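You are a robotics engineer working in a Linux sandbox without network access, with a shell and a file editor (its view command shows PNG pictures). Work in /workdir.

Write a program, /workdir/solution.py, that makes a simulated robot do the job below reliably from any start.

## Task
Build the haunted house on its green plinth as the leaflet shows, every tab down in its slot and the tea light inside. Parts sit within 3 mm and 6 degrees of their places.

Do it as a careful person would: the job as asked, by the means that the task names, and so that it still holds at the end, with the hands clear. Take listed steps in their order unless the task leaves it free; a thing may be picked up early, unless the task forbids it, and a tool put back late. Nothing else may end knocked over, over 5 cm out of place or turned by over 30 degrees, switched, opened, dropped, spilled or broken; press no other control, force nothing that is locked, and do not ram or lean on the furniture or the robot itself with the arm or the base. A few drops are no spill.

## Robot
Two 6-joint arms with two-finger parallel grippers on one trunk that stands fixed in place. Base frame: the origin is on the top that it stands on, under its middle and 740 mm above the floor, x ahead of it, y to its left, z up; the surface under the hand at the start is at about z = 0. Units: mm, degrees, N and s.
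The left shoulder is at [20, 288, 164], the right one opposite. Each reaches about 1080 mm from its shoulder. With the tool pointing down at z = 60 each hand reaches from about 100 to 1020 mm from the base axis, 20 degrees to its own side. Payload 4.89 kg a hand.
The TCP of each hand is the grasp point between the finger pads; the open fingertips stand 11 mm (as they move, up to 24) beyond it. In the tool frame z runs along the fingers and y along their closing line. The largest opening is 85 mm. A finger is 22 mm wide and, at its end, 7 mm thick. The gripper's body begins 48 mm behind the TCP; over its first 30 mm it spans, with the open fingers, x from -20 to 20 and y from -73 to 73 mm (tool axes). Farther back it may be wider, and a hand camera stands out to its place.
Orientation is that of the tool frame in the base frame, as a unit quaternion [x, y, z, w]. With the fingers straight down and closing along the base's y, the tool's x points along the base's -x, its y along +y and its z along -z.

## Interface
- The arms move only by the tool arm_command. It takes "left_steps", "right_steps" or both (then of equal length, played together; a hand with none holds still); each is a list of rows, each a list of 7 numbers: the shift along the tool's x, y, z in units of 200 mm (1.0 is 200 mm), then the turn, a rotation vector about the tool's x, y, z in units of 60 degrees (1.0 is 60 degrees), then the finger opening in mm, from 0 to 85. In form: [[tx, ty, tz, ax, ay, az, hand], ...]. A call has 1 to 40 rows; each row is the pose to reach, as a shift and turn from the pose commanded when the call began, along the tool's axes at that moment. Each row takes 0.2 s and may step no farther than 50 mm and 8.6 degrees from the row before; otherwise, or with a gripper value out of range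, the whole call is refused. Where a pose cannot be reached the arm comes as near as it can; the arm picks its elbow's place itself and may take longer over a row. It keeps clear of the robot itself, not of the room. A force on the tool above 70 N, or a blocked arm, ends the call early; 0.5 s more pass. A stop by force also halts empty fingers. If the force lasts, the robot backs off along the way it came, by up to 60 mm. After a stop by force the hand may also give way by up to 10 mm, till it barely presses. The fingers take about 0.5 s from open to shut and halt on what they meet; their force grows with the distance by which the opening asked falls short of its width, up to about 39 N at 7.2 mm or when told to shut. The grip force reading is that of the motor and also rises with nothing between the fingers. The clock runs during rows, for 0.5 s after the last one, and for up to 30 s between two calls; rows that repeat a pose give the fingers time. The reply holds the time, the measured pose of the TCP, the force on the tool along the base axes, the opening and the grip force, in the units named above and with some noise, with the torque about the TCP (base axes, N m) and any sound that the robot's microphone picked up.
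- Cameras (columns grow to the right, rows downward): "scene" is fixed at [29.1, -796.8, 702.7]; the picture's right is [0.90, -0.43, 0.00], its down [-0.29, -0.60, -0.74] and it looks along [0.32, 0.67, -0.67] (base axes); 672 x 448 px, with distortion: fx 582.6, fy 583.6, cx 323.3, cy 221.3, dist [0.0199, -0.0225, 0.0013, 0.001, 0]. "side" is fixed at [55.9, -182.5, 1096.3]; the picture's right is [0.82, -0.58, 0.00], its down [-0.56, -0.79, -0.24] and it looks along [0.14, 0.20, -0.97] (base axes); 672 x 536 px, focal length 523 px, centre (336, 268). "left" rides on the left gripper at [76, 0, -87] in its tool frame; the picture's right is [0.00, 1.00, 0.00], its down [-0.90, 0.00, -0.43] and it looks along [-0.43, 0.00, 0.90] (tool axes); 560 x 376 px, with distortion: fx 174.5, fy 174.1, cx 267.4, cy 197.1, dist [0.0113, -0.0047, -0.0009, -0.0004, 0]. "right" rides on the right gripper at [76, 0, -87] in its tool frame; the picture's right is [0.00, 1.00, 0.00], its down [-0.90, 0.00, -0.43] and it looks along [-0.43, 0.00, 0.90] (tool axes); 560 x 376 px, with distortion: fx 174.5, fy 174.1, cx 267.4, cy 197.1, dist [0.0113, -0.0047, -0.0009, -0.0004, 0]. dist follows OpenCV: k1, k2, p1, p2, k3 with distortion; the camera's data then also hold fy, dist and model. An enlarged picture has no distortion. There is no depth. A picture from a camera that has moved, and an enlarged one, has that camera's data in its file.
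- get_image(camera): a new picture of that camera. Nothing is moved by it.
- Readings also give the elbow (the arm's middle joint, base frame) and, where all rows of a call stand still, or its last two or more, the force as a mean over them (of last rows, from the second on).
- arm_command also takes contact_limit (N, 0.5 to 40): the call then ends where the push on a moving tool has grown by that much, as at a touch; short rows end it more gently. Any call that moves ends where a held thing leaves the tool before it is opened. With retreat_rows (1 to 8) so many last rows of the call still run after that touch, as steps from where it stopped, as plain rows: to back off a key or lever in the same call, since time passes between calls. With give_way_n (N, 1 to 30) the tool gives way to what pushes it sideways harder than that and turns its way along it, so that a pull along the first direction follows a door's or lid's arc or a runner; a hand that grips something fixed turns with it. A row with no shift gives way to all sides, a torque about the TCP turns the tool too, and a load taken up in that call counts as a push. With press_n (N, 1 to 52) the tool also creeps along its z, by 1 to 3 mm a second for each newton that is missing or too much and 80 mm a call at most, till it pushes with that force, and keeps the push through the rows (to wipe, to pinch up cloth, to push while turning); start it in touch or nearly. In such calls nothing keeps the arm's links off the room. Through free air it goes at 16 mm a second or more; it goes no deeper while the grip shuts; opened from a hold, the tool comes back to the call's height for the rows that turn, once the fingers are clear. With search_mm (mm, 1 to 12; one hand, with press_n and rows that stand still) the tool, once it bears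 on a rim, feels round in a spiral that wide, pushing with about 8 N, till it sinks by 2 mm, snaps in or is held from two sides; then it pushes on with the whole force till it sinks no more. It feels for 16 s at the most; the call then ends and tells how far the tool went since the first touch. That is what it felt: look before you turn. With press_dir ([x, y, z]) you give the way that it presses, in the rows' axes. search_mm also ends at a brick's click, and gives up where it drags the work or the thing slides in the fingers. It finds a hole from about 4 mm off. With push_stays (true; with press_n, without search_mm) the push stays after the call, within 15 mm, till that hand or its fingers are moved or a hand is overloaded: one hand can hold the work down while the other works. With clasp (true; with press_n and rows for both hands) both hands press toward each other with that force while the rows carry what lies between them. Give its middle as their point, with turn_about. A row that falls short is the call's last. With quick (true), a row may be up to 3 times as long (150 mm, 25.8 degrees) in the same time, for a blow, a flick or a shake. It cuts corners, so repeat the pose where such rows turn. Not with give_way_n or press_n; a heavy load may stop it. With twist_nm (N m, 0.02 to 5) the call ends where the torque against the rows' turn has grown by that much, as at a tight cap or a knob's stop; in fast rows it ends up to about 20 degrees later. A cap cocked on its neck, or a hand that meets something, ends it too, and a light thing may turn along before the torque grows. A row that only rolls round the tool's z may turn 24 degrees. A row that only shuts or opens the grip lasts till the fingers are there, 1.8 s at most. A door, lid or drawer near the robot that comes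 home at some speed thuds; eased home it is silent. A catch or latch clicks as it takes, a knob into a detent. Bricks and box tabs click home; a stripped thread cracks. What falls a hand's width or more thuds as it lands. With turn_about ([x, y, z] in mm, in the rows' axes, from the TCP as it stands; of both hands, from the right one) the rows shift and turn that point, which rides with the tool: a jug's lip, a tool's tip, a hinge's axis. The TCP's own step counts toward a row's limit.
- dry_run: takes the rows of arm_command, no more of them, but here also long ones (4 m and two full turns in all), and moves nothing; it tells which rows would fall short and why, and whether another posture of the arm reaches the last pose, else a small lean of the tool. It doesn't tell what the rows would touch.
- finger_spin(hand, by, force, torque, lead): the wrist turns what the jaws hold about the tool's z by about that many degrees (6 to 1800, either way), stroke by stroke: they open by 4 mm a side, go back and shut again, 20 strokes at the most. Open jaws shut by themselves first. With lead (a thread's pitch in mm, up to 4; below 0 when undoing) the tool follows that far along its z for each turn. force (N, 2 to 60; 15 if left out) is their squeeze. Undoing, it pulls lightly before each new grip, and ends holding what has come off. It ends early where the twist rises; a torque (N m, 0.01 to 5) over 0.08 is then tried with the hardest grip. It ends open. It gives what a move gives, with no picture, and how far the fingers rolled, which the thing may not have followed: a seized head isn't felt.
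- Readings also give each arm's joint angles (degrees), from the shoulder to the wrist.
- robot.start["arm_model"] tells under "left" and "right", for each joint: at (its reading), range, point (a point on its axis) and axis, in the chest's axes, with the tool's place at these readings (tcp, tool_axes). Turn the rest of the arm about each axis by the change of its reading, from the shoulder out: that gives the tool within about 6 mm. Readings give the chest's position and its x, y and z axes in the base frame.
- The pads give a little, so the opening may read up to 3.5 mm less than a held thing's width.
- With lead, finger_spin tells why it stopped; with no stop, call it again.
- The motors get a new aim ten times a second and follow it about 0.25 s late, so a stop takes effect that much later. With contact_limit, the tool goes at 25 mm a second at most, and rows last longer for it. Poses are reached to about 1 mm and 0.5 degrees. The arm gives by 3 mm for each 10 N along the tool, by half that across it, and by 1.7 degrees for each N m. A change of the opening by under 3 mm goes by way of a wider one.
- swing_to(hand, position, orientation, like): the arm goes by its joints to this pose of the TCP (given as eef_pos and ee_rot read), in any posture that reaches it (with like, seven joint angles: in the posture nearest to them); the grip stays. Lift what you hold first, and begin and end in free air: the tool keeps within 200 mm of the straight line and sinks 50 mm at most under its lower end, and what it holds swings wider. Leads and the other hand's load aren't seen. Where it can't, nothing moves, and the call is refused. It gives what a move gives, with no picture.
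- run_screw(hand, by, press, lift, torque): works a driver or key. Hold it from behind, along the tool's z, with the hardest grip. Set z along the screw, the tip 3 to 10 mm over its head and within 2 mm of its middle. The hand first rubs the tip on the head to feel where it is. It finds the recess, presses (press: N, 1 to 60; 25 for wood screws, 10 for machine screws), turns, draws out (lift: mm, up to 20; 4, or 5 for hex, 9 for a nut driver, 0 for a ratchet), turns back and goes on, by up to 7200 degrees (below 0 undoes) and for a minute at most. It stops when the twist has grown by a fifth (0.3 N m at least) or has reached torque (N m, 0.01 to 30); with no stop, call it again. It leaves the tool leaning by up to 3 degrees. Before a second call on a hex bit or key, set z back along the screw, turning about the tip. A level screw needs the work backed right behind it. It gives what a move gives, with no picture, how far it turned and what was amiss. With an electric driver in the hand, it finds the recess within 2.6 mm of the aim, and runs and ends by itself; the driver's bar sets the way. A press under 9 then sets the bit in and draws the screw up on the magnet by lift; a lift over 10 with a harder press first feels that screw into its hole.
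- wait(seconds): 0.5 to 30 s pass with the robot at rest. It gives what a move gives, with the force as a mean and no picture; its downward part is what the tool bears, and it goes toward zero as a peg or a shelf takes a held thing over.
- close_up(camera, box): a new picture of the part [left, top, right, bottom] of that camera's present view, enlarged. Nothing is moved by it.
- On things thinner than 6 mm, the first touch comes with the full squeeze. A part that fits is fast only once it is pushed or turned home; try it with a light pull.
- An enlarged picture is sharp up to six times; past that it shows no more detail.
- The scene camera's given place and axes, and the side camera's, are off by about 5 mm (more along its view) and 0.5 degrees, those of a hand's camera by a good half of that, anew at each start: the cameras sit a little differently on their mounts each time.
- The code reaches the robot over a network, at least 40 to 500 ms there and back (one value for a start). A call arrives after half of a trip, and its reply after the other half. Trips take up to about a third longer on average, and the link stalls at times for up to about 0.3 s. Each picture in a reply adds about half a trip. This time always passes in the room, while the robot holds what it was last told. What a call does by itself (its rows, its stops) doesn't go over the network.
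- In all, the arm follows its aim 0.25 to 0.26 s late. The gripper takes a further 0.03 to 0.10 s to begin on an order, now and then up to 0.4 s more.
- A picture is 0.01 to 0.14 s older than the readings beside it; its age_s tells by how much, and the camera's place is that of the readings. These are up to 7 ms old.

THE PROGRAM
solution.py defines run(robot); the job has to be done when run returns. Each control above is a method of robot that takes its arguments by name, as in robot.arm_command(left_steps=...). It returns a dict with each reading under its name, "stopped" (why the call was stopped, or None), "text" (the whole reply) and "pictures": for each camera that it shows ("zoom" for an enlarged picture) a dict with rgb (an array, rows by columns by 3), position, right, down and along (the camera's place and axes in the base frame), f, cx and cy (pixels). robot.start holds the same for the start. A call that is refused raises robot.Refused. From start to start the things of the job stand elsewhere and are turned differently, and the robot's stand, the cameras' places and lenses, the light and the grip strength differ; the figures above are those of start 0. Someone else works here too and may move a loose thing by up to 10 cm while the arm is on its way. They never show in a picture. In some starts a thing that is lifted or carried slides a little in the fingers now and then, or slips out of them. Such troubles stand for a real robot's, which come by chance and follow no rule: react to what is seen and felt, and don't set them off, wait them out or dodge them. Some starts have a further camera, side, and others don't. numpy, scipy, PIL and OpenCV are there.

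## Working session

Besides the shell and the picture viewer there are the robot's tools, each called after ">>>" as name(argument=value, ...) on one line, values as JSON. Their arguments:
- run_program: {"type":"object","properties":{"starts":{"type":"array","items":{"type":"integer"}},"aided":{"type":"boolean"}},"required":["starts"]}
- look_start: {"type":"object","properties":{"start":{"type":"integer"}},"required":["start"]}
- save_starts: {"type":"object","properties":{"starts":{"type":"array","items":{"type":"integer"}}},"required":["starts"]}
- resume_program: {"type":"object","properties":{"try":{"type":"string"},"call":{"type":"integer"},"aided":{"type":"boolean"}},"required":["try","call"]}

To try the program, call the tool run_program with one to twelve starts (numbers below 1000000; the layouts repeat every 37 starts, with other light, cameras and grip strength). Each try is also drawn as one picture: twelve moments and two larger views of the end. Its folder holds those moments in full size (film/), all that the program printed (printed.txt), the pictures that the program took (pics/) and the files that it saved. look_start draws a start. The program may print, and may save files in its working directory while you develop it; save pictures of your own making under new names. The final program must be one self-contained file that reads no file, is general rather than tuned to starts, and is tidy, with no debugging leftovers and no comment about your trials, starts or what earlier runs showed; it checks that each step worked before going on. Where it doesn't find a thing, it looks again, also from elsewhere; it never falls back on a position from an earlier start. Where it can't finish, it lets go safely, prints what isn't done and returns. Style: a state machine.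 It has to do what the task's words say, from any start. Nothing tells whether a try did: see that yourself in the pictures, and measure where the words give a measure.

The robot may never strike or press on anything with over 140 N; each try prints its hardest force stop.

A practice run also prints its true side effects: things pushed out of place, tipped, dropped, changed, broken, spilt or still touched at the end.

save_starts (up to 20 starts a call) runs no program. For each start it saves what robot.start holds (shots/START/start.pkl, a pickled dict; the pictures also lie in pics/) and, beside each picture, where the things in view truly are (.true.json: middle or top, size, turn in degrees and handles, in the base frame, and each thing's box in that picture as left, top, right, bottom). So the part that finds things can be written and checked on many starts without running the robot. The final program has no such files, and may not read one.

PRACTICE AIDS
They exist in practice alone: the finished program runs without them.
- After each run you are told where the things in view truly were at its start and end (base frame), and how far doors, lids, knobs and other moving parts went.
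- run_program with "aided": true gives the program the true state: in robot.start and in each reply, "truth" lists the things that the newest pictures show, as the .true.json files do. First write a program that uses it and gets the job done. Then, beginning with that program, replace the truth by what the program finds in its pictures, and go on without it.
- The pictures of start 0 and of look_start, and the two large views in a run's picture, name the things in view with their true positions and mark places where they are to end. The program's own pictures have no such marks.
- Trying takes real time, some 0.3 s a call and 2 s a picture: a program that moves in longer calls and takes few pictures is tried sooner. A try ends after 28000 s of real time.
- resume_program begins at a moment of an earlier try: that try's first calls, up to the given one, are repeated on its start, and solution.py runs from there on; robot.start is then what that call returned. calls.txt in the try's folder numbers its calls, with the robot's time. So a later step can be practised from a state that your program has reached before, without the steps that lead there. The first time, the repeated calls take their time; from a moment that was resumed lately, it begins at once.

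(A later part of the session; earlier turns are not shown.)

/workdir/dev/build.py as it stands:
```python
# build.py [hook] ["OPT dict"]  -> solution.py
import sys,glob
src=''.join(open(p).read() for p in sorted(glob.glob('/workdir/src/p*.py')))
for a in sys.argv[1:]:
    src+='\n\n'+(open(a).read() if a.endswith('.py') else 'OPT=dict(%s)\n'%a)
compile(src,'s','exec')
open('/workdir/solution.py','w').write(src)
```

```bash
cd /workdir; cat src/p5_hand.py src/p6_scene.py
```

```text
# ----------------------------------------------------------------------------------------------------------------------
# The hands
# ----------------------------------------------------------------------------------------------------------------------

class Setback(Exception):
    """A step did not go as planned."""


class Hand:
    """One arm with its gripper and camera. Its load is the held body, posed in the tool frame."""

    def __init__(self, robot, name, side):
        self.robot, self.name, self.side = robot, name, side
        self.camera, self.load, self.other = Camera(CAMERA_MOUNT), None, None
        view = robot.start["pictures"][name]
        self.view_focal, self.view_centre = view["f"], np.array([view["cx"], view["cy"]])
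        self.view_size = np.array(np.shape(view["rgb"])[1::-1])
        self.read(robot.start)
        self.aim, self.grip = self.pose, min(self.opening, 85.0)

    def read(self, reply):
        self.pose = shift(*reply[self.name + "_eef_pos"])
        self.pose[:3, :3] = Rotation.from_quat(reply[self.name + "_ee_rot"]).as_matrix()
        self.opening = reply[self.name + "_opening"]
        self.force = np.array(reply[self.name + "_ft_force"])

    @property
    def posture(self):
        return self.posture_at(self.pose)

    def posture_at(self, poses):
        return Posture(self.side, poses, np.clip(max(self.opening, self.grip), 0, 85), self.load)

    @property
    def held(self):
        """The load as a body of the scene."""
        return Body(self.load.shape, self.pose @ self.load.pose)

    def gap_to_other(self, posture):
        return posture.gap_to(self.other.posture)

    def rows(self, poses):
        moves = [untwist(inverse(self.aim) @ pose) for pose in poses]
        return [[*map(float, move[:3] / 200), *map(float, move[3:] / 60), float(self.grip)] for move in moves]

    def reaches(self, poses):
        """Whether the arm would get through these poses, without moving it."""
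        return "fall short" not in self.robot.dry_run(**{self.name + "_steps": self.rows(poses)})["text"]

    def command(self, poses, **options):
        """One call of the arm; says whether it ran to its end."""
        try:
            reply = self.robot.arm_command(**{self.name + "_steps": self.rows(poses)}, **options)
        except self.robot.Refused as refusal:
            raise Setback(f"a move was refused: {refusal}") from refusal
        self.read(reply)
        self.other.read(reply)
        error = untwist(inverse(poses[-1]) @ self.pose)
        arrived = not reply["stopped"] and length(error[:3]) < 7 and length(error[3:]) < 2
        self.aim = poses[-1] @ twist(0.1 * error) if arrived and "press_n" not in options else self.pose
        for hand in (self, self.other):
            if hand.load and hand.opening < 2.0:
                hand.load = None
                raise Setback("it slipped out of the fingers")
        return arrived

    def follow(self, poses, **options):
        """Goes through the poses, in as many calls as that takes; says whether it got to the last."""
        poses = list(poses)
        while poses:
            count = 1
            while count < min(len(poses), 38) and length(untwist(inverse(self.aim) @ poses[count])[3:]) < 100:
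                count += 1
            rows, poses = poses[:count], poses[count:]
            if not self.command(rows + rows[-1:] * (not poses), **options):
                return False
        return True

    def move(self, target, step=25.0, **options):
        return self.follow(line(self.aim, target, step), **options)

    def settle(self, target, tolerance):
        """Closes in on a pose that is nearly reached."""
        for attempt in range(4):
            if length(self.pose[:3, 3] - target[:3, 3]) < tolerance:
                break
            self.move(shift(z=0.2 * (-1) ** attempt) @ target, 5.0)

        self.grip = opening
        self.command([self.aim] * 3)

    def let_go(self, opening, back):
        """Opens the fingers and draws them back; says whether they came clear."""
        self.load = None
        self.set_grip(opening)
        return self.move(self.aim @ shift(z=-back), 12)

    def press_down(self, force, rows, **options):
        """Creeps down until it pushes with the force."""
        along = [float(value) for value in self.aim[:3, :3].T @ -UP]
        self.command([self.aim] * rows, press_n=force, press_dir=along, **options)

    def photograph(self, points, margin=10.0):
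        """An enlarged picture of the part of the view that holds these points."""
        local = apply(inverse(self.pose @ self.camera.mount), points)
        depth = np.maximum(local[:, 2:], 30.0)
        pixels = self.view_centre + self.view_focal * local[:, :2] / depth
        low = np.clip((pixels - margin * self.view_focal / depth).min(0), 0, self.view_size)
        high = np.clip((pixels + margin * self.view_focal / depth).max(0), 0, self.view_size)
        size = np.ceil(self.view_size * np.clip(((high - low) / self.view_size).max(), 1 / 6, 1))
        corner = np.clip((low + high - size) // 2, 0, self.view_size - size)
        reply = self.robot.close_up(camera=self.name, box=[int(v) for v in (*corner, *(corner + size))])
        spheres = np.concatenate([self.posture.balls, self.other.posture.balls])
        return Picture(reply["pictures"]["zoom"], self.camera, self.pose, spheres)


# ----------------------------------------------------------------------------------------------------------------------
# The scene, and moving through it
# ----------------------------------------------------------------------------------------------------------------------

TRAVEL_HEIGHT = 310.0
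ARM_GAP, LEAST_ARM_GAP = 32.0, 25.0
# Places for the left hand that leave the other arm ever more room, each with the trouble of getting there.
HOMES = [(0.0, (400, 300, 330)), (0.7, (400, 540, 330)), (1.2, (300, 700, 330)), (1.5, (260, 150, 550)),
         (1.8, (120, 230, 440))]
# Both from the middle of the leaflet's foot: the leaning sheet, and the wall behind it with its cupboard.
LEAFLET = Shape(Prism(rectangle(420, 297, 0, 148.5), 2, "white", shift(z=5) @ turn(y=30) @ turn(z=90)))
WALL = Shape(Prism([(195, 0), (300, 0), (300, 990), (-90, 990), (-90, 790), (195, 790)], 1600))
CLOTHS = [Shape(*(Prism([(-100, 0), (100, 0), (50, 125), (-50, 125)], 130, colour, turn(z=yaw)) for yaw in (0, 90)))
          for colour in ("purple", "orange")]


@dataclass(eq=False)
class Stand(Body):
    """The plinth or a holder, with the seats of the parts that stand in it."""
    seats: dict = field(default_factory=dict)

    @property
    def loaded_shape(self):
        parts = [prism.moved(seat) for kind, seat in self.seats.items() for prism in kind.shape.prisms]
        return Shape(*self.shape.prisms, *parts)


class Scene:
    """Where things are known to be. A body without a pose is lost or in a hand."""

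    def __init__(self):
        self.table = 0.0
        self.plinth = Stand(PLINTH)
        self.stands = [self.plinth, *(Stand(HOLDER, seats=dict(seats)) for seats in HOLDER_SEATS)]
        self.parts = {kind: Body(kind.shape) for kind in STEPS}
        self.leaflet, self.wall = Body(LEAFLET), Body(WALL)
        self.cloths = [Body(shape) for shape in CLOTHS]

    def kit(self, without=None):
        return [body for body in [*self.stands, *self.parts.values()] if body.pose is not None and body is not without]

    def obstacles(self, without=None):
        return self.kit(without) + [body for body in (self.leaflet, self.wall, *self.cloths) if body.pose is not None]

    def seat(self, kind):
        return self.plinth.pose @ kind.seat

    def stand_of(self, kind):
        return next((stand for stand in self.stands if kind in stand.seats), None)

    def put_stand(self, stand, pose):
        stand.pose = pose
        for kind, seat in stand.seats.items():
            self.parts[kind].pose = pose @ seat

    def take_out(self, kind, pose=None):
        """Notes that a part stands in no slot any more."""
        for stand in self.stands:
            stand.seats.pop(kind, None)
        self.parts[kind].pose = pose

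    def gaps(self, centres, radii, without=None):
        """For each row of spheres, the least gap to the table and the things on it, up to 40 mm."""
        gaps = np.minimum(centres[..., 2] - radii - self.table, 40.0)
        for body in self.obstacles(without):
            near = length(centres - body.centre) - radii < body.shape.radius + 40
            if near.any():
                reach = np.broadcast_to(radii, near.shape)[near]
                gaps[near] = np.minimum(gaps[near], body.distance(centres[near]) - reach)
        return gaps.min(-1)

    def room(self, posture, without=None):
        """For each pose, the least room that arm and load have, less a margin that grows with the link's size."""
        gaps = self.gaps(posture.spheres[:, posture.moving], 1.15 * posture.radii[posture.moving], without)
        return np.minimum(gaps, posture.own_room() + 5)


def usual_stops(hand, start, target):
    """Lists of poses to pass through from one pose to another, the plainest and lowest first."""
    lowest = max(start[2, 3], target[2, 3])
    highest = max(lowest, TRAVEL_HEIGHT)
    heights = np.linspace(lowest, highest, 4) if hand.load else [highest]
    overs = [[at_height(start, height), at_height(target, height)] for height in heights]
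    middle = (start[:3, 3] + target[:3, 3]) / 2
    homes = [tool_pose([max(middle[0], 370), middle[1], highest]), tool_pose([400, 220 * hand.side, highest + 30])]
    return [[], *overs, *([overs[-1][0], home, overs[-1][1]] for home in homes)]


def roundabout_stops(start, target):
    """Lists of poses for where the usual ways are barred."""
    random = np.random.default_rng(0)
    for _ in range(60):
        first, last = (shift(z=random.uniform(0, max(260 - pose[2, 3], 0))) @ pose for pose in (start, target))
        middle = (first, last)[random.integers(2)].copy()
        middle[:3, 3] = (first + last)[:3, 3] / 2 + random.normal(0, (70, 70, 40))
        yield [first, middle, last]


def way_through(hand, stops):
    """The poses from a hand's aim through the stops, turning the way round that keeps its wrist within range."""
    way = [hand.aim[None]]
    for stop in stops:
        if np.abs(stop - way[-1][-1]).max() > 1e-6:
            legs = [line(way[-1][-1], stop, 25.0 if hand.load else 40.0, extra) for extra in (0, 360, -360)]
            way.append(min(legs, key=lambda leg: np.abs(np.diff(
                hand.posture_at(np.concatenate([way[-1][-1:], leg])).roll)).sum()))
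    return np.concatenate(way)


class Driver:
    """Takes the hands through the scene, clear of it and of each other."""

    def __init__(self, scene):
        self.scene = scene

    def route(self, hand, target, past=None):
        """The plainest way to the target that has room, also beside a posture of the other arm if one is given."""
        usual, ranked = usual_stops(hand, hand.aim, target), []
        for rank, stops in enumerate([*usual, *roundabout_stops(hand.aim, target)]):
            if ranked and (min(ranked)[0] < 1 or rank >= len(usual) and min(ranked)[0] < rank / 4 + 4):
                break
            way = way_through(hand, [*stops, target])
            posture = hand.posture_at(way)
            room = self.scene.room(posture)
            distance = np.minimum(length(way[:, :3, 3] - way[0, :3, 3]), length(way[:, :3, 3] - way[-1, :3, 3]))
            wanted = np.minimum(np.minimum(room[0], room[-1]) + 0.2 * distance - 1, 15)
            apart = posture.gap_to(past or hand.other.posture)
            blocked = apart.min() < min(ARM_GAP, apart[0], max(apart[-1], LEAST_ARM_GAP))
            if room.min() > min(room[0], 1) - 1 and not (blocked and past):
                ranked.append((max((wanted - room).max(), 0) + 3 * blocked + 0.1 * rank, rank, way))
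        return min(ranked)[2] if ranked else None

    def parking(self, hand, swept):
        """Poses of a hand that keep its arm clear of the other arm's postures, the handiest first."""
        places = [*itertools.product((260, 340, 430), (230, 320, 420, 540, 700), (330, 440)), *dict(HOMES).values()]
        poses = [tool_pose([x, y * hand.side, z], yaw) for x, y, z in places for yaw in (0, yaw_and_lean(hand.aim)[0])]
        room = self.scene.room(hand.posture_at(np.array(poses)))
        ranked = []
        for pose in itertools.compress(poses, room > 8):
            gap = swept.gap_to(hand.posture_at(pose)).min()
            if gap > LEAST_ARM_GAP:
                ranked.append((length(untwist(inverse(hand.aim) @ pose)) - 12 * min(gap, 80), len(ranked), pose))
        return [pose for _, _, pose in sorted(ranked)]

    def make_way(self, hand, poses):
        """Moves the other arm if it stands where this hand's arm has to go; says whether the way is free."""
        swept = hand.posture_at(poses)
        return (hand.gap_to_other(swept).min() > ARM_GAP + 8
                or any(self.go_alone(hand.other, pose) for pose in self.parking(hand.other, swept)[:6])
                or hand.gap_to_other(swept).min() > LEAST_ARM_GAP)

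    def go_alone(self, hand, target):
        """Takes a hand to a pose in free air while the other stays as it stands; says whether it got there."""
        way = self.route(hand, target, hand.other.posture)
        return way is not None and hand.follow(way[1:])

    def go(self, hand, target, then=()):
        """The same, but the other arm makes way, also for the poses that are to follow."""
        way = self.route(hand, target)
        if way is None:
            return False
        if self.make_way(hand, np.array([*way, *then])):
            return hand.follow(way[1:])
        return self.make_way(hand, np.array([hand.aim, target, *then])) and self.go_alone(hand, target)

    def rest(self, hand):
        self.go(hand, tool_pose([380, 300 * hand.side, 340]))

    def face(self, hand, points, slants, distance, asides=(0, 50, -50), earlier=(), facing=None, without=None,
             beside=None):
        """Takes a hand's camera to a good view of the points: unlike the earlier pictures, and along facing.

        Beside lists poses that the other arm needs room for, first that of the picture; it is then not moved."""
        centre, poses, rays = (points.min(0) + points.max(0)) / 2, [], []
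        for azimuth, slant, aside in itertools.product(range(0, 360, 20), slants, asides):
            rays.append(apply(turn(z=azimuth) @ turn(y=slant), UP))
            pose = turn(z=azimuth + 180) @ turn(y=-max(slant - 22, 0)) @ turn(z=aside) @ DOWN
            poses.append(shift(*(centre + distance * rays[-1] - apply(pose, CAMERA_MOUNT[:3, 3]))) @ pose)
        poses, rays, alone = np.array(poses), np.array(rays), beside is not None
        posture = hand.posture_at(poses)
        room = self.scene.room(posture)
        others = [hand.other.posture_at(pose) for pose in (*(beside if alone else ()), hand.other.pose)]
        apart = np.min([posture.gap_to(other) for other in others], 0) > ARM_GAP + 8
        score = np.minimum(room, 25) / 50 + 0.4 * apart - np.abs(posture.roll - hand.posture.roll) / 500
        score -= length(poses[:, :3, 3] - hand.pose[:3, 3]) / 800
        if facing is not None:
            score += 3 * np.minimum(np.abs(rays @ facing), 0.6)
        if earlier:
            before = unit(np.array([picture.pose[:3, 3] for picture in earlier]) - centre)
            score += 2 * np.minimum(length(rays[:, None] - before).min(1), 0.9)
        usable = np.flatnonzero((room > 8) & (apart | (not alone)))
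        usable = usable[np.argsort(-score[usable])][:60]
        points, bodies = points[::len(points) // 40 + 1], self.scene.obstacles(without)
        for k in usable:
            eye = centre + distance * rays[k]
            hidden = [body.hides(eye, points) for body in bodies
                      if segment_distance(body.centre, eye, centre) < body.shape.radius + 60]
            hidden.append(behind(np.c_[posture.arm[k], posture.arm_radii], eye, points))
            if alone or apart[k]:
                hidden.append(behind(others[0].balls, eye, points))
            score[k] -= 4 * np.any(hidden, 0).mean()
        go = self.go_alone if alone else self.go
        return any(go(hand, poses[k]) for k in usable[np.argsort(-score[usable])][:10])
```

```bash
cd /workdir; cat src/p7_grasp.py src/p8_finder.py
```

```text
# ----------------------------------------------------------------------------------------------------------------------
# Choosing how to hold a part
# ----------------------------------------------------------------------------------------------------------------------

PAD = np.array([(x, 0.0, -back) for x in np.linspace(-10.5, 10.5, 15) for back in np.arange(0.5, 35, 1.5)])
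MOST_LEAN = 62.0
HANDOVER_COST = 2.5
HANDOVER_BACK = 90.0


@dataclass(eq=False)
class Grasp:
    """The tool's pose in a part's frame, the width held, the opening to come with and how deep the fingers go."""
    pose: np.ndarray
    width: float
    opening: float
    depth: float
    cost: float = 0.0


def grasp_at(kind, hold, tip):
    """The grasp whose fingertips end at a pose in the frame of a hold, if the pads bear and the gripper is clear."""
    width = 2 * hold.half
    bearing = PAD[hold.outline_distance(apply(tip, PAD)) < 0]
    if len(bearing) < 7:
        return None
    pose, spheres = hold.frame @ tip @ shift(z=-fingertip(width)), gripper_spheres(width)
    ends = np.array(list(itertools.product(np.linspace(-11, 11, 9), (-width / 2 - 2, width / 2 + 2), [0])))
    if kind.shape.distance(apply(hold.frame @ tip, ends)).min() < 1.2:
        return None
    if (kind.shape.distance(apply(pose, spheres[:, :3])) - spheres[:, 3] < np.where(spheres[:, 3] < 8, -0.8, 2)).any():
        return None
    points = apply(inverse(hold.frame @ tip), kind.shape.points)
    passed = points[(np.abs(points[:, 0]) < 13) & (points[:, 2] < 0.5)]
    widest = max(width, 2 * np.abs(passed[:, 1]).max(initial=0))
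    if widest > 77:
        return None
    firmness = np.sqrt(bearing.var(0).sum()) / np.sqrt(PAD.var(0).sum())
    middle = apply(hold.frame @ tip, bearing.mean(0))
    cost = -2 * np.log(firmness) + length(middle[:2]) / 15 + abs(bearing[:, 0].mean()) / 8 + middle[2] / 300
    return Grasp(pose, width, min(widest + 18, 85), -passed[:, 2].min(initial=0), cost)


@functools.cache
def grasps_of(kind):
    grasps = []
    for hold in kind.holds:
        middle = (hold.low + hold.high) / 2
        for angle, aside in itertools.product(range(0, 360, 15), (-14, -7, 0, 7, 14)):
            axis = shift(*middle) @ turn(y=angle) @ shift(aside) @ DOWN
            reach = np.arange(-90, 90, 0.5)
            across = apply(axis, np.stack(np.broadcast_arrays(np.linspace(-11, 11, 12)[:, None], 0, reach), -1))
            inside = reach[(hold.outline_distance(across) < 0).any(0)]
            for depth in (4.5, 6.5, 8.5, 11, 14, 19, 26, 34, 44, 56):
                if len(inside) and depth < np.ptp(inside) + 4:
                    grasps.append(grasp_at(kind, hold, axis @ shift(z=inside[0] + depth)))
    grasps = [grasp for grasp in grasps if grasp]
    grasps += [replace(grasp, pose=grasp.pose @ turn(z=180)) for grasp in grasps]
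    turns = kind.variants(np.eye(4))
    return list({min(map(tuple, (turns @ grasp.pose).round(2).reshape(-1, 16))): grasp for grasp in grasps}.values())


def lean_cost(tools):
    lean = np.degrees(np.arccos(np.clip(-tools[..., 2, 2], -1, 1)))
    return np.where(lean < MOST_LEAN, lean / 40, np.inf)


def ways_near(tool, grasp):
    """The poses through which a hand comes to a grasp or leaves it, empty or with the part."""
    backs = [tool @ shift(z=-back) for back in (12, 25, grasp.depth + 25)]
    return np.array([tool, *backs, *(shift(z=lift) @ tool for lift in (20, 45, 80, 130))])


def gripper_gap(first, second):
    """The least gap between two grippers that come to, hold and leave the same part."""
    def swept(grasp):
        stages = [(0, grasp.width), (0, grasp.opening), (15, grasp.opening), (35, grasp.opening)]
        spheres = np.concatenate([gripper_spheres(opening) - (0, 0, back, 0) for back, opening in stages])
        return apply(grasp.pose, spheres[:, :3]), spheres[:, 3]

    (centres, radii), (other_centres, other_radii) = swept(first), swept(second)
    return (cdist(centres, other_centres) - radii[:, None] - other_radii).min()


def alike(tool, other):
    return length(tool[:3, 3] - other[:3, 3]) < 20 and np.abs(tool - other)[:3, :3].max() < 0.24


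def shortfall(room, wanted=8.0):
    return np.maximum(wanted - room, 0) ** 2 / 40


@functools.cache
def parked(side, x, y, z):
    return Posture(side, tool_pose([x, y * side, z]), 85)


def detour_cost(side, swept, most):
    """What it takes to have the other arm out of the way of an arm's postures."""
    best = np.inf
    for cost, place in HOMES:
        if cost < min(best, most):
            gap = swept.gap_to(parked(-side, *place)).min()
            best = min(best, cost + shortfall(gap, ARM_GAP + 2) if gap > LEAST_ARM_GAP + 1 else np.inf)
    return best


@dataclass(eq=False)
class Plan:
    """Which hand takes a part and how, and the part's pose at that moment."""
    cost: float
    hand: Hand = None
    grasp: Grasp = None
    pose: np.ndarray = None
    direct: bool = True

    def __bool__(self):
        return self.hand is not None


class Planner:
    """Finds grasps that have room both where a part is and where it has to go."""

    def __init__(self, scene, hands):
        self.scene, self.hands = scene, hands

    def holding(self, hand, kind, grasp, pose, most=np.inf, least_room=1.5, tried=()):
        """The plan to hold a part at that variant of a pose which costs least, if it costs less than most.

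        Tried lists the side and the tool's pose of earlier attempts; it costs more to do the like again."""
        variants, body, best = kind.variants(pose), self.scene.parts[kind], Plan(np.inf)
        variants = variants[lean_cost(variants @ grasp.pose) < most]
        if not len(variants):
            return best
        tools = variants @ grasp.pose
        shut = Posture(hand.side, tools, grasp.width)
        tight = self.scene.room(shut, body)
        costs = lean_cost(tools) + np.abs(shut.roll) / 900
        costs[(tight < least_room) | (shut.own_room() < 0)] = np.inf
        costs += [2.0 * sum(side == hand.side and alike(tool, other) for side, other in tried) for tool in tools]
        for k in np.argsort(costs + shortfall(tight)):
            if costs[k] + shortfall(tight[k]) >= most:
                break
            swept = Posture(hand.side, ways_near(tools[k], grasp), grasp.opening)
            wide = self.scene.room(swept, body)
            cost = costs[k] + shortfall(min(tight[k], wide[0])) + shortfall(wide[1:].min()) / 2
            if wide[0] > least_room and wide[1:].min() > (least_room + 1.5) / 2 and cost < most:
                cost += detour_cost(hand.side, swept, most - cost)
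                if cost < most:
                    best, most = Plan(cost, hand, grasp, variants[k]), cost
        return best

    def seating(self, hand, kind, grasp, most=np.inf):
        return self.holding(hand, kind, grasp, self.scene.seat(kind), most)

    @staticmethod
    def candidates(kind, poses):
        """A part's grasps with the least that each can cost at these poses, the cheapest first."""
        grasps = grasps_of(kind)
        tools, costs = np.array([grasp.pose for grasp in grasps]), np.array([grasp.cost for grasp in grasps])
        for pose in poses:
            costs += lean_cost(kind.variants(pose)[:, None] @ tools).min(0)
        return [(costs[k], grasps[k]) for k in np.argsort(costs) if np.isfinite(costs[k])]

    def picking(self, kind, tried):
        """The best plan to pick a part up: to take it straight to its seat, or to hand it over on the way."""
        source, best = self.scene.parts[kind].pose, Plan(np.inf)
        for direct, poses, extra in ((True, [source, self.scene.seat(kind)], 0.0), (False, [source], HANDOVER_COST)):
            ahead = 0.3  # how much more than its least a plan is taken to cost
            for (least, grasp), hand in itertools.product(self.candidates(kind, poses), self.hands):
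                if least + extra + ahead >= best.cost:
                    break
                cost = grasp.cost + extra + 0.3 * (hand.side * source[1, 3] < 0)
                plan = self.holding(hand, kind, grasp, source, best.cost - cost, -2.5, tried)
                if not plan:
                    continue
                cost += plan.cost
                sequel = (self.seating if direct else self.handover)(hand, kind, grasp, best.cost - cost)
                if sequel:
                    best = replace(plan, cost=cost + sequel.cost, direct=direct)
                    ahead = max(0.3, (plan.cost + sequel.cost) * (not direct) - 1.5)
        return best

    def handover(self, giver, kind, held, most=np.inf):
        """The best plan for the other hand to take a part over in the air, if it costs less than most."""
        best = Plan(most)
        for least, grasp in self.candidates(kind, [self.scene.seat(kind)]):
            if least >= best.cost - 0.5:
                break
            turned = [replace(grasp, pose=pose @ grasp.pose) for pose in kind.variants(np.eye(4))]
            gap, grasp = max(((gripper_gap(held, each), each) for each in turned), key=lambda pair: pair[0])
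            cost = grasp.cost + shortfall(gap, 12) if gap > 4 else np.inf
            if cost < best.cost:
                cost += self.seating(giver.other, kind, grasp, best.cost - cost).cost
            if cost < best.cost and (pose := self.meeting(giver, kind, held, grasp)) is not None:
                best = Plan(cost, giver.other, grasp, pose)
        return best

    def meeting(self, giver, kind, held, grasp):
        """A pose of the part at which both hands can hold it, low and over free table if that can be."""
        backs = -held.pose[:3, 2], -grasp.pose[:3, 2]
        upward, toward_giver = unit(backs[0] + backs[1]), unit(backs[0] - backs[1])
        level = shift()
        level[:3, :3] = np.cross(toward_giver, upward), toward_giver, upward
        turns = np.array([turn(z=heading + 90 - 90 * giver.side) @ turn(x=lean) @ level @ shift(*-kind.shape.centre)
                          for heading in (0, 30, -30, 60, -60) for lean in (0, 20, -20)])
        places = np.array(list(itertools.product((260, 330, 400), range(-210, 211, 70), (110, 170, 250))), float)
        poses = np.concatenate([shift(*place) @ turns for place in places])
        costs = np.repeat(places[:, 2] / 100 + np.abs(places[:, 1]) / 400
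                          + np.maximum(200 - length((places - self.scene.plinth.centre)[:, :2]), 0) / 50, len(turns))
        load, back = Body(kind.shape, inverse(held.pose)), shift(z=-HANDOVER_BACK)
        stages = [(giver.side, held.pose, held.opening, load), (-giver.side, grasp.pose, grasp.opening, None),
                  (giver.side, held.pose @ back, held.opening, None), (-giver.side, grasp.pose @ back, grasp.opening, None)]
        for side, tool, opening, cargo in stages:
            room = self.scene.room(Posture(side, poses @ tool, opening, cargo), self.scene.parts[kind])
            poses, costs = poses[room > 12], (costs + shortfall(room, 25) / 4)[room > 12]
            if not len(poses):
                return None
        for pose in poses[np.argsort(costs)][:40]:
            gives, takes, left, comes = (Posture(side, pose @ tool, opening, cargo) for side, tool, opening, cargo in stages)
            if min(comes.gap_to(gives), left.gap_to(takes)) > ARM_GAP + 4:
                return pose
        return None

    def setting_down(self, hand):
        """Poses of a hand that hold its load just over free table, the best first."""
        held = hand.held
        lowest = min(held.points[:, 2].min(), (hand.posture.hand[0, :, 2] - hand.posture.hand_radii).min())
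        moves = np.array([(x - held.centre[0], y - held.centre[1], self.scene.table + 30 - lowest)
                          for x in range(160, 421, 30) for y in range(-560, 561, 30)])
        poses = np.array([shift(*move) @ hand.pose for move in moves])
        low = np.repeat(held.points[None, ::6], len(moves), 0) + moves[:, None]
        low[..., 2] = self.scene.table + 45
        costs = length(moves[:, :2]) / 30 - np.minimum(self.scene.room(hand.posture_at(poses)), 27)
        return poses[np.argsort(costs - self.scene.gaps(low, 0.0))]


# ----------------------------------------------------------------------------------------------------------------------
# Finding things
# ----------------------------------------------------------------------------------------------------------------------

# For the left hand: its place and yaw, and the ranges of x and y that its picture is to show.
OVERVIEWS = [((400, 240, -120), (90, 480), (0, 600)), ((330, 190, 75), (90, 500), (130, 620)),
             ((290, 130, -20), (70, 520), (-200, 350))]
CALIBRATION_VIEWS = [(10, 0, 300), (55, 50, 300), (20, -50, 270), (55, -50, 320), (25, 50, 280)]
NEIGHBOURHOOD = np.array(list(itertools.product(range(-100, 101, 40), range(-100, 101, 40), [20])), float)


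class Finder:
    """Keeps the scene up to date from pictures."""

    def __init__(self, scene, driver, hands):
        self.scene, self.driver, self.hands = scene, driver, hands
        self.overviews, self.calibrated = 0, False

    def overview(self):
        """Pictures of the table by the empty hands; each time from slightly other places."""
        pictures, change = [], (0, 1, -1)[self.overviews % 3]
        self.overviews += 1
        for hand, ((x, y, yaw), xs, ys) in itertools.product(self.hands, OVERVIEWS):
            place = [x + 30 * change, (y - 50 * abs(change)) * hand.side, 340]
            if not hand.load and self.driver.go(hand, tool_pose(place, (yaw + 25 * change) * hand.side)):
                pictures.append(hand.photograph([(i, j * hand.side, 20) for i in xs for j in ys], 0))
        return pictures

    def close_views(self, points, count, distance=250.0, body=None):
        """Pictures of some points from several sides, by whichever empty hand can get there."""
        pictures = []
        for hand in sorted(self.hands, key=lambda hand: -hand.side * points[:, 1].mean()):
            while not hand.load and len(pictures) < count and self.driver.face(
                    hand, points, (25, 45), distance, earlier=pictures, without=body,
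                    facing=body.pose[:3, 1] if body and not pictures else None):
                pictures.append(hand.photograph(points, 18))
        return pictures

    def learn_wood(self, pictures):
        table = np.array(list(itertools.product(range(100, 440, 10), range(-600, 600, 10), [0])), float)
        for hand in self.hands:
            seen = [sample(picture.rgb, picture.project(table[picture.shows(table)])[None])[0]
                    for picture in pictures if picture.camera is hand.camera]
            if seen:
                hand.camera.wood = np.median(np.concatenate(seen), 0)

    @staticmethod
    def is_other_gable(shape, pose, pictures, others):
        """The gables have nearly the same outline; it is the orange door that tells them apart."""
        if shape not in (BACK_GABLE.shape, DOOR_GABLE.shape):
            return False
        orange = np.concatenate([picture.likeness_at("orange", apply(pose, DOORWAY), [Body(shape, pose), *others])
                                 for picture in pictures])
        return len(orange) > 8 and (orange.mean() > 0.3) != (shape is DOOR_GABLE.shape)

    def find(self, pictures, shape, last, rests, spread, own):
        """Fits a shape where it was last, and if it is not plainly there, at the likeliest places of the table."""
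        known = [body for body in self.scene.parts.values() if body.pose is not None and body not in own]
        leniency = 0.0 if self.calibrated else 0.2

        def merit(match):
            plausible = (match.support > LEAST_SUPPORT - leniency and match.count >= LEAST_COUNT
                         and Body(shape, match.pose).points[:, 2].min() > self.scene.table - 6 - 20 * leniency
                         and not self.is_other_gable(shape, match.pose, pictures, known))
            return match.support + match.sharpness if plausible else -1.0

        best = Match(last)
        if last is not None:
            best = max(best, fit(shape, last, pictures, spread / 2, known), key=merit)
        if best.support < 0.72 - leniency:
            colours = ColourMap(pictures, known)
            places = [place for rest in rests for place in colours.search(shape, shift(z=self.scene.table) @ rest, 3)]
            for rank, (_, pose) in enumerate(sorted(places, key=lambda place: -place[0])[:12]):
                if rank < 3 or best.support < 0.85 - leniency:
                    best = max(best, fit(shape, pose, pictures, spread, known, (0.5, 1.0)), key=merit)
        return best

    def find_leaflet(self, pictures):
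        """Finds the leaflet at the far side of the table, and the wall by it."""
        scene = self.scene
        guesses = [shift(x, y) for x in (450, 510) for y in (-80, 0, 80)]
        matches = [fit(LEAFLET, guess, pictures, np.array([25, 30, 1, 0, 0, 5]), scene.kit(), (0.5, 1.0))
                   for guess in (guesses if scene.leaflet.pose is None else [scene.leaflet.pose])]
        if best := max(matches, key=lambda match: match.support):
            scene.leaflet.pose, scene.wall.pose = best.pose, shift(best.pose[0, 3])

    def find_stand(self, pictures, stand):
        """Finds a stand with its parts. A part that does not stand in its holder then counts as loose."""
        scene, own = self.scene, [self.scene.parts[kind] for kind in stand.seats]
        rest = shift(z=PLINTH_TOP if stand is scene.plinth else HOLDER_TOP)
        match = self.find(pictures, stand.loaded_shape, stand.pose, [rest], np.array([6, 6, 2.5, 0, 0, 3]), own)
        if match.support:
            scene.put_stand(stand, match.pose)
        for kind, body in zip(list(stand.seats), own):
            if match and self.calibrated and stand is not scene.plinth:
                seen = fit(kind.shape, body.pose, pictures, np.array([2, 2, 2, 1, 1, 1]), scene.kit(body), [1.0])
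                if seen.count > 60 and seen.support < 0.4:
                    scene.take_out(kind, body.pose)

    def find_all(self, pictures):
        """Brings the scene up to date; with a part in a hand, only the plinth."""
        scene = self.scene
        if any(hand.load for hand in self.hands):
            return self.find_stand(pictures, scene.plinth)
        for stand in scene.stands:
            self.find_stand(pictures, stand)
        for kind, body in sorted(scene.parts.items(), key=lambda item: item[1].pose is None):
            if scene.stand_of(kind) is None:
                spread = np.array([6, 6, 6, 10, 10, 10])
                body.pose = self.find(pictures, kind.shape, body.pose, kind.rests(), spread, [body]).pose
        self.find_leaflet(pictures)
        for cloth in scene.cloths:
            score, pose = ColourMap(pictures, scene.kit()).search(cloth.shape, np.eye(4), 1)[0]
            cloth.pose = pose if score > 0.15 else cloth.pose

    def survey(self, near=None):
        """Looks the whole table over, and more closely round a place; the first time, it calibrates the cameras."""
        pictures = [] if near is None else self.close_views(NEIGHBOURHOOD + near * (1, 1, 0), 3, 330.0)
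        pictures += self.overview()
        if not self.calibrated:
            self.learn_wood(pictures)
            self.find_all(pictures)
            if self.scene.plinth.pose is None or self.scene.leaflet.pose is None:
                raise Setback("the plinth or the leaflet was not found")
            self.calibrate()
        self.find_all(pictures)

    def calibrate(self):
        """Calibrates both cameras on the plinth."""
        plinth, pictures = self.scene.plinth, []
        for hand in self.hands:
            taken = []
            for slant, aside, distance in CALIBRATION_VIEWS:
                if self.driver.face(hand, plinth.points, [slant], distance, [aside], taken[-2:], without=plinth):
                    taken.append(hand.photograph(plinth.points))
            pictures += taken
        if not calibrate(plinth, pictures, [hand.camera for hand in self.hands]):
            raise Setback("the cameras did not get a good look at the plinth")
        self.scene.table, self.calibrated = plinth.pose[2, 3] - PLINTH_TOP, True

    def examine(self, kind):
        """Measures a part where it is thought to be, and its holder by it; says whether it is there."""
        body, holder = self.scene.parts[kind], self.scene.stand_of(kind)
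        if body.pose is None:
            return False
        spread = np.array([5, 5, 3, 1, 1, 3] if holder else [5, 5, 5, 7, 7, 7])
        match = fit(kind.shape, body.pose, self.close_views(body.points, 2, body=body), spread, self.scene.kit(body))
        if match and holder:
            self.scene.put_stand(holder, shift(*(match.pose - body.pose)[:3, 3]) @ holder.pose)
        if match:
            body.pose = match.pose
        return bool(match)

    def anchor(self, pictures, others=()):
        """Measures the plinth in the first picture that shows it, and places the other pictures by it."""
        scene, found = self.scene, False
        for picture in pictures:
            match = fit(PLINTH, scene.plinth.pose, [picture], np.array([2, 2, 0.7, 0, 0, 0.7]),
                        [*scene.kit(scene.plinth), *others])
            if match and match.count > 50:
                if not found:
                    scene.put_stand(scene.plinth, match.pose)
                picture.tool, found = scene.plinth.pose @ inverse(match.pose) @ picture.tool, True
        if not found:
            raise Setback("the plinth is no longer where it was")

    def measure_load(self, hand, pictures):
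        """Measures how a part sits in the fingers, in which it may have slid or swung."""
        pads = shift(z=fingertip(max(hand.opening, 0)) - 10)
        shape, best = hand.load.shape.moved(inverse(pads) @ hand.load.pose), Match(None)
        for swing in (0, 20, -20, 45, -45, 70, -70):
            match = fit(shape, hand.pose @ pads @ turn(y=swing), pictures, np.array([5, 0.6, 5, 1, 7, 1]),
                        self.scene.kit(), (0.2, 0.4, 0.7, 1.0, 1.5))
            best = max(best, match, key=lambda each: each.sharpness * bool(each))
            if best.support > 0.75:
                break
        if not best:
            raise Setback("it does not sit in the fingers as it should")
        hand.load.pose = inverse(hand.pose) @ best.pose @ inverse(pads) @ hand.load.pose

    def measure_seated(self, kind, pictures):
        """Fits a built part, and says whether that fit lies in its place."""
        body = self.scene.parts[kind]
        match = fit(kind.shape, body.pose, pictures, np.array([2, 2, 3, 2, 2, 2]), self.scene.kit(body))
        error = untwist(inverse(body.pose) @ match.pose)
        return match, length(error[:3]) < 2.2 and length(error[3:5] if kind is TEA_LIGHT else error[3:]) < 4
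```

```bash
cd /workdir; cat src/p9_build.py; cat dev/sm.py dev/off.py dev/show.py dev/lib.py
```

```text
# ----------------------------------------------------------------------------------------------------------------------
# The state machine
# ----------------------------------------------------------------------------------------------------------------------

class State(Enum):
    SURVEY = auto()
    NEXT_STEP = auto()
    LOCATE = auto()
    PICK = auto()
    HAND_OVER = auto()
    CARRY = auto()
    LOWER = auto()
    SEAT = auto()
    RELEASE = auto()
    CHECK = auto()
    REVIEW = auto()
    RECOVER = auto()
    PUT_DOWN = auto()
    STOP = auto()
    DONE = auto()


MOST_TRIES = 8  # how often a state may be entered for one part
MOST_TRIES_IN_HAND = 3
# Parts that pass close by built ones come down a little beside their seats, by this much along the plinth's x and y.
STAND_OFF = {LEFT_WALL: (0, -6), RIGHT_WALL: (0, -6), DOOR_GABLE: (0, -6), GHOST: (8, 0), TREE: (8, 0)}


class Builder:
    """Each state is a method that does its work, checks it and returns the next state, or raises a Setback."""

    def __init__(self, robot):
        self.hands = left, right = Hand(robot, "left", 1), Hand(robot, "right", -1)
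        left.other, right.other = right, left
        self.scene = Scene()
        self.driver = Driver(self.scene)
        self.finder = Finder(self.scene, self.driver, self.hands)
        self.planner = Planner(self.scene, self.hands)
        self.kind = self.hand = self.grasp = self.variant = self.trouble = None
        self.watched = self.reviewed = False
        self.tried, self.tries_in_hand = [], 0

    def run(self):
        state, entries = State.SURVEY, Counter()
        while state is not State.DONE:
            entries[self.kind, state] += 1
            if entries[self.kind, state] > MOST_TRIES * (1 + (state in (State.PICK, State.CARRY, State.RECOVER))):
                state = State.STOP
            try:
                state = getattr(self, state.name.lower())()
            except Setback as trouble:
                state, self.trouble = State.RECOVER, trouble

    # What the states share

    @property
    def part(self):
        return self.scene.parts[self.kind]

    @property
    def grasp_as_held(self):
        return replace(self.grasp, pose=inverse(self.hand.load.pose))

    @property
    def sinking(self):
        """How far the part goes down from its first possible touch to its seat."""
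        return TAB_DEPTH if self.kind.tab else RING_HEIGHT

    def goal(self, lift=0.0, stand_off=False):
        """The pose of the part over its seat."""
        aside = np.multiply(STAND_OFF.get(self.kind, (0, 0)), stand_off)
        return self.scene.plinth.pose @ shift(*aside, lift) @ self.variant

    def tool_for(self, pose):
        return pose @ inverse(self.hand.load.pose)

    def offset(self):
        """The held part's shift and turn from its seat, at its foot."""
        foot = shift(z=-TAB_DEPTH * bool(self.kind.tab))
        return untwist(inverse(self.goal() @ foot) @ self.hand.held.pose @ foot)

    def watch(self, tool, then=()):
        """Takes the free hand's camera to where it sees the held part when the tool is at a pose."""
        points = apply(tool, self.hand.load.points)
        self.watched = self.driver.face(self.hand.other, points, (42, 60), 270, facing=tool[:3, 1],
                                        beside=[tool, *then])

    def pictures(self, points, margin):
        return [hand.photograph(points, margin) for hand in (self.hand, self.hand.other)[:1 + self.watched]]

    def pictures_on_plinth(self, body):
        """Pictures of a body over or in its seat, placed by the plinth."""
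        plinth = self.scene.plinth
        round_seat = np.clip(rectangle(110, 110, *self.kind.seat[:2, 3]), (-105, -80), (105, 80))
        pictures = self.pictures(np.concatenate([body.points, apply(plinth.pose, np.c_[round_seat, np.zeros(4)])]), 8)
        self.finder.anchor(pictures, [body])
        return pictures

    def take(self, hand, grasp, pose):
        """From a hand's place before a part: looks at it once more, comes in and closes the fingers on it."""
        upright, clear = np.abs(pose[2, :3]), grasp.depth + 25
        match = fit(self.kind.shape, pose, [hand.photograph(apply(pose, self.kind.shape.points), 15)],
                    np.r_[1.5 - upright, 0.5 + 0.5 * upright], self.scene.kit(self.part))
        if not match:
            raise Setback("it is no longer where it was")
        tool, before = match.pose @ grasp.pose, hand.aim
        if hand.move(tool @ shift(z=-clear)) and hand.move(tool @ shift(z=-2), 10, contact_limit=5):
            hand.settle(tool, 0.6)
            hand.set_grip(0)
        if hand.grip > 0 or not -4.0 < hand.opening - grasp.width < 2.0:
            hand.let_go(grasp.opening, length(before[:3, 3] - hand.aim[:3, 3]))
            raise Setback("the fingers did not get hold of it")
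        error = untwist(inverse(hand.pose) @ tool) * (1, 0, 1, 0, 1, 0)
        hand.load = Body(self.kind.shape, twist(error) @ inverse(grasp.pose))
        self.hand, self.grasp = hand, grasp

    def align(self, lift, tolerance):
        """Lines the part up over its seat, by as many small moves as the arm's coarse steps need."""
        for attempt in range(6):
            self.hand.move(self.tool_for(self.goal(lift + 0.7 * (attempt % 3))), 5.0)
            x, y, _, _, _, yaw = np.abs(self.offset())
            if x < 0.8 and y + np.radians(yaw) * self.kind.tab < tolerance + 0.06 * attempt:
                break
            foot = self.goal(lift - TAB_DEPTH * bool(self.kind.tab))
            self.hand.aim = foot @ twist(self.offset() * (0.5, 0.5, 0, 0, 0, 0.5)) @ inverse(foot) @ self.hand.aim

    # The states

    def survey(self):
        self.finder.survey()
        return State.NEXT_STEP

    def next_step(self):
        self.kind = next((kind for kind in STEPS if kind not in self.scene.plinth.seats), None)
        if self.kind in (ROOF, None) and not self.reviewed:
            return State.REVIEW
        return State.LOCATE if self.kind else State.STOP

    def locate(self):
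        self.hand = None
        if not self.finder.examine(self.kind):
            raise Setback("it was not found")
        return State.PICK

    def pick(self):
        plan = self.planner.picking(self.kind, self.tried)
        if not plan:
            raise Setback("no grasp has room")
        self.hand, self.tries_in_hand = plan.hand, 0
        hand, grasp, tool = plan.hand, plan.grasp, plan.pose @ plan.grasp.pose
        self.tried.append((hand.side, tool))
        hand.grip = grasp.opening
        if not (self.driver.go(hand, tool @ shift(z=-grasp.depth - 25), ways_near(tool, grasp))
                and hand.reaches([tool @ shift(z=1), shift(z=20) @ tool, shift(z=60) @ tool])):
            self.tried += [(hand.side, tool)] * 2
            self.trouble = "the hand did not get to it"
            self.driver.rest(hand)
            return State.PICK
        self.take(hand, grasp, plan.pose)
        self.scene.take_out(self.kind)
        free = shift(z=20) @ hand.aim
        if not hand.follow([*line(hand.aim, free, 5), *line(free, shift(z=40) @ free, 14)]):
            raise Setback("it did not come free")
        return State.CARRY if plan.direct else State.HAND_OVER

    def hand_over(self):
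        """Passes the part to the other hand, which takes it as its seat needs."""
        giver, taker = self.hand, self.hand.other
        self.watch(giver.aim)
        self.finder.measure_load(giver, self.pictures(giver.held.points, 30))
        held = self.grasp_as_held
        plan = self.planner.handover(giver, self.kind, held)
        if not plan:
            return State.PUT_DOWN
        taker.grip, self.watched = plan.grasp.opening, True
        if not (self.driver.go(giver, self.tool_for(plan.pose))
                and self.driver.go_alone(taker, plan.pose @ plan.grasp.pose @ shift(z=-HANDOVER_BACK))):
            raise Setback("the hands did not get together")
        self.finder.measure_load(giver, self.pictures(giver.held.points, 20))
        if length(giver.held.points - apply(plan.pose, self.kind.shape.points)).max() > 12:
            return State.HAND_OVER
        self.take(taker, plan.grasp, giver.held.pose)
        if not giver.let_go(held.opening, HANDOVER_BACK):
            raise Setback("the fingers did not come clear")
        return State.CARRY

    def carry(self):
        """Brings the part high over its seat, and measures how it sits in the fingers."""
        hand, scene = self.hand, self.scene
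        plan = self.planner.seating(hand, self.kind, self.grasp_as_held)
        if not plan:
            return State.HAND_OVER
        self.variant = inverse(scene.plinth.pose) @ plan.pose
        highest = Body(scene.plinth.loaded_shape, scene.plinth.pose).points[:, 2].max()
        lift = max(highest + 25 - apply(plan.pose, self.kind.shape.points)[:, 2].min(), 50)
        ways = ways_near(self.tool_for(plan.pose), self.grasp)
        if not self.driver.go(hand, self.tool_for(self.goal(lift, True)), ways):
            raise Setback("the hand did not get to its seat")
        self.watch(hand.aim, ways)
        self.finder.measure_load(hand, self.pictures_on_plinth(hand.held))
        slid = length(hand.held.points - apply(self.goal(lift, True), self.kind.shape.points)).max() > 6
        return State.CARRY if slid else State.LOWER

    def lower(self):
        """Brings the part just over its seat, and measures it against the plinth."""
        hand, low = self.hand, self.tool_for(self.goal(self.sinking + 15, True))
        self.watch(low, ways_near(self.tool_for(self.goal()), self.grasp))
        if not hand.follow([*line(hand.aim, at_height(low, hand.aim[2, 3])),
                            *line(at_height(low, hand.aim[2, 3]), low, 15)], contact_limit=5):
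            raise Setback("it met something on its way down")
        self.finder.measure_load(hand, self.pictures_on_plinth(hand.held))
        return State.SEAT

    def seat(self):
        hand, tab = self.hand, self.kind.tab
        self.align(self.sinking + 2.5, 0.3 if tab else 0.5)
        hand.press_down(4, 8)
        if tab and self.offset()[2] > TAB_DEPTH - 2.5:
            hand.press_down(8, 2, search_mm=3)
        force = 9 if tab else 4
        for _ in range(3):
            if hand.force[2] < 0.7 * force:
                hand.press_down(force, 6)
        if self.offset()[2] > 2.0:
            raise Setback("it does not go down into its seat")
        return State.RELEASE

    def release(self):
        self.scene.plinth.seats[self.kind], self.part.pose, self.reviewed = self.variant, self.goal(), False
        if not self.hand.let_go(self.grasp.opening, self.grasp.depth + 25):
            raise Setback("the fingers did not come clear")
        return State.CHECK

    def check(self):
        match, in_place = self.finder.measure_seated(self.kind, self.pictures_on_plinth(self.part))
        return State.NEXT_STEP if match and in_place else State.REVIEW

    def review(self):
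        """Looks at what is built, as far as the roof leaves it within reach. What is amiss counts as not built."""
        plinth, self.hand = self.scene.plinth, None
        pictures = self.finder.close_views(Body(plinth.loaded_shape, plinth.pose).points, 3, 320.0)
        self.finder.anchor(pictures)
        for kind in STEPS[STEPS.index(ROOF) * (ROOF in plinth.seats):]:
            if kind in plinth.seats:
                match, in_place = self.finder.measure_seated(kind, pictures)
                if match.count > 60 and (match.support < 0.4 or match.support > 0.65 and not in_place):
                    self.scene.take_out(kind, match.pose)
                    self.trouble = f"the {kind.name} is not in its place"
        self.reviewed = True
        return State.NEXT_STEP

    def recover(self):
        """Backs away, looks at the table anew and takes the step up again from where things are."""
        if not self.finder.calibrated:
            return State.SURVEY
        hand, near = self.hand, None
        if hand:
            near = self.scene.plinth.centre if hand.load else hand.pose[:3, 3]
            if not hand.move(shift(z=np.clip(280 - hand.aim[2, 3], 1, 70)) @ hand.aim, 12, contact_limit=15):
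                hand.move(hand.aim @ shift(z=-60), 12, contact_limit=15)
        self.finder.survey(near)
        if hand and hand.load:
            self.tries_in_hand += 1
            return State.CARRY if self.tries_in_hand < MOST_TRIES_IN_HAND else State.PUT_DOWN
        if self.kind is None or self.kind in self.scene.plinth.seats:
            return State.REVIEW
        return State.LOCATE

    def put_down(self):
        """Lays the held part on free table."""
        hand = self.hand
        if not any(self.driver.go(hand, pose) for pose in self.planner.setting_down(hand)[:20]):
            raise Setback("there is no free place to put it down")
        hand.move(shift(z=-40) @ hand.aim, 8, contact_limit=4)
        self.part.pose = hand.held.pose
        hand.let_go(max(self.grasp.opening, hand.opening + 10), self.grasp.depth + 25)
        return State.RECOVER

    def stop(self):
        """Lets go, takes the hands clear and tells how the job stands."""
        with suppress(Setback):
            if self.hand and self.hand.load:
                self.put_down()
        for hand in self.hands:
            with suppress(Setback):
                self.driver.rest(hand)
        missing = [kind.name for kind in STEPS if kind not in self.scene.plinth.seats]
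        print(f"Not done: {', '.join(missing)} ({self.trouble})." if missing else "The haunted house is built.")
        return State.DONE


def run(robot):
    Builder(robot).run()
# sm.py run : short summary of each start's log
import sys,glob,re
for d in sorted(glob.glob('/workdir/runs/%03d_start*'%int(sys.argv[1]))):
    L=open(d+'/log.txt').read().split('\n'); print('==',d.split('/')[-1],L[-2][:12])
    for l in L:
        if re.search(r'SETBACK|DROP|fall short|short (left|right)|PUT_DOWN|DRAG|heard: (?!click)|!.*out of reach'+('|'+sys.argv[2] if len(sys.argv)>2 else ''),l): print(l[:190])
exec(open('/workdir/dev/lib.py').read())
exec(open('/workdir/dev/fake.py').read())
_h=open('/workdir/dev/hook.py').read(); DEV={}
exec(_h[_h.index('def restore'):_h.index('def wrap(')])
def at(run,start,call,state=None):
    b=Builder(FakeRobot(load_start(0)[0]))
    restore(b,[s for s in unp(rundir(run,start)+'/states.pkl') if s['call']==call and state in (None,s['state'])][0]); return b
# show.py run start scale cols  items: pN (picture) or fN (fit whose last picture is N, non-plinth) or gN (plinth fit)
exec(open('/workdir/dev/lib.py').read())
d=rundir(sys.argv[1],sys.argv[2]); P=getpics(d); F=unp(d+'/fits.pkl'); sc=float(sys.argv[3]); ims=[]
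for a in sys.argv[5:]:
    n=int(a[1:])
    if a[0]=='p':
        im=(255*(P[n].rgb/255)**.7).astype(np.uint8).copy(); cv2.putText(im,f'{n} {P[n].tag}',(3,14),0,.5,(255,255,0)); ims.append(small(im,sc))
    else: ims+=showfit(P,[f for f in F if f['pics'] and f['pics'][-1]==n and (f['name']=='plinth')==(a[0]=='g')][-1],sc)
save('/tmp/a.png',grid(ims,int(sys.argv[4])))
import glob,sys,pickle,time
sys.path.insert(0,'/workdir/dev')
exec(compile(''.join(open(p).read() for p in sorted(glob.glob('/workdir/src/p*.py'))),'/tmp/all.py','exec'))
open('/tmp/all.py','w').write(''.join(open(p).read() for p in sorted(glob.glob('/workdir/src/p*.py'))))
from util import load_start,grid,save
np.set_printoptions(precision=2,suppress=True,linewidth=170)
def tcp(r,n):
    T=shift(*r[n+'_eef_pos']); T[:3,:3]=Rotation.from_quat(r[n+'_ee_rot']).as_matrix(); return T
def draw(pic,bodies,others=(),gamma=.7):
    im=(255*(pic.rgb/255)**gamma).astype(np.uint8).copy()
    for b in bodies:
        s=Sight(pic,b,[o for o in others if o is not b])
        if len(s.pixels)<1: continue
        off,w=s.measure(.8)
        for u,o,ww in zip(s.pixels,s.outline,w):
            cv2.circle(im,(int(u[0]*16),int(u[1]*16)),14,((0,255,255) if ww>.3 else (255,0,0)) if o else (255,255,0),-1,cv2.LINE_AA,4)
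    return im
def rectify(pic,T,ar,br,res,step=10,gamma=.6):
    A,B=np.meshgrid(np.arange(*ar,res),np.arange(br[1],br[0],-res))
    im=sample(pic.rgb,pic.project(apply(T,np.stack([A,0*A,B],-1))))
    im=np.clip((im/255.)**gamma*255,0,255).astype(np.uint8)
    for x in range(int(np.ceil(ar[0]/step))*step,int(ar[1])+1,step):
        u=int(round((x-ar[0])/res))
        if u<im.shape[1]: im[::3,u]=(0,255,255); cv2.putText(im,str(x),(u+1,10),0,.35,(255,255,255))
    for y in range(int(np.ceil(br[0]/step))*step,int(br[1])+1,step):
        v=int(round((br[1]-y)/res))
        if v<im.shape[0]: im[v,::3]=(0,255,255); cv2.putText(im,str(y),(0,v-1),0,.35,(255,255,255))
    return im
def loadlog(f):
    log=pickle.load(open(f,'rb')); cams={'left':Camera(CAMERA_MOUNT),'right':Camera(CAMERA_MOUNT)}
    for e in log: e['pic']=Picture(e['data'],cams[e['hand']],e['tool'],e['spheres'])
    return log,cams
def small(im,s): return cv2.resize(np.asarray(im,np.uint8),None,fx=s,fy=s,interpolation=cv2.INTER_AREA)
def unp(f):
    out=[]; f=open(f,'rb')
    while True:
        try: out.append(pickle.load(f))
        except EOFError: return out
def rundir(n,s=None): return sorted(glob.glob(f'/workdir/runs/{int(n):03d}_start{"*" if s is None else s}'))[0]
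def getpics(d):
    P=[]
    for e in unp(d+'/pics.pkl'):
        e['data']['rgb']=cv2.imdecode(e['data']['rgb'],1); p=Picture(e['data'],Camera(e['mount'],e['wood']),e['tool'],e['spheres']); p.tag=e['tag']; p.hand=e['hand']; p.number=len(P); P.append(p)
    return P
SH={k.name:k.shape for k in STEPS}; SH.update(plinth=PLINTH,leaflet=LEAFLET,holder=HOLDER)
def fitshape(f):
    sh=SH[f['name']]; return sh.moved(f['frame']@inverse(sh.prisms[0].frame))
def showfit(P,f,scale=1):
    ims=[]
    for n,t,m in zip(f['pics'],f['tools'],f['mounts']):
        p=P[n]; p.tool=t; p.camera.mount=m
        im=draw(p,[Body(fitshape(f),f['pose'])],[Body(SH[a],b) for a,b in f['others']]); cv2.putText(im,f'{n} {p.tag}',(3,14),0,.5,(255,255,0)); ims.append(small(im,scale))
    return ims
```

```bash
cd /workdir; python3 dev/build.py dev/hook.py "most=10"; tail -3 solution.py; free -m
```

```text
OPT=dict(most=10)
               total        used        free      shared  buff/cache   available
Mem:            3984         316        3454          13         432        3668
Swap:              0           0           0
```

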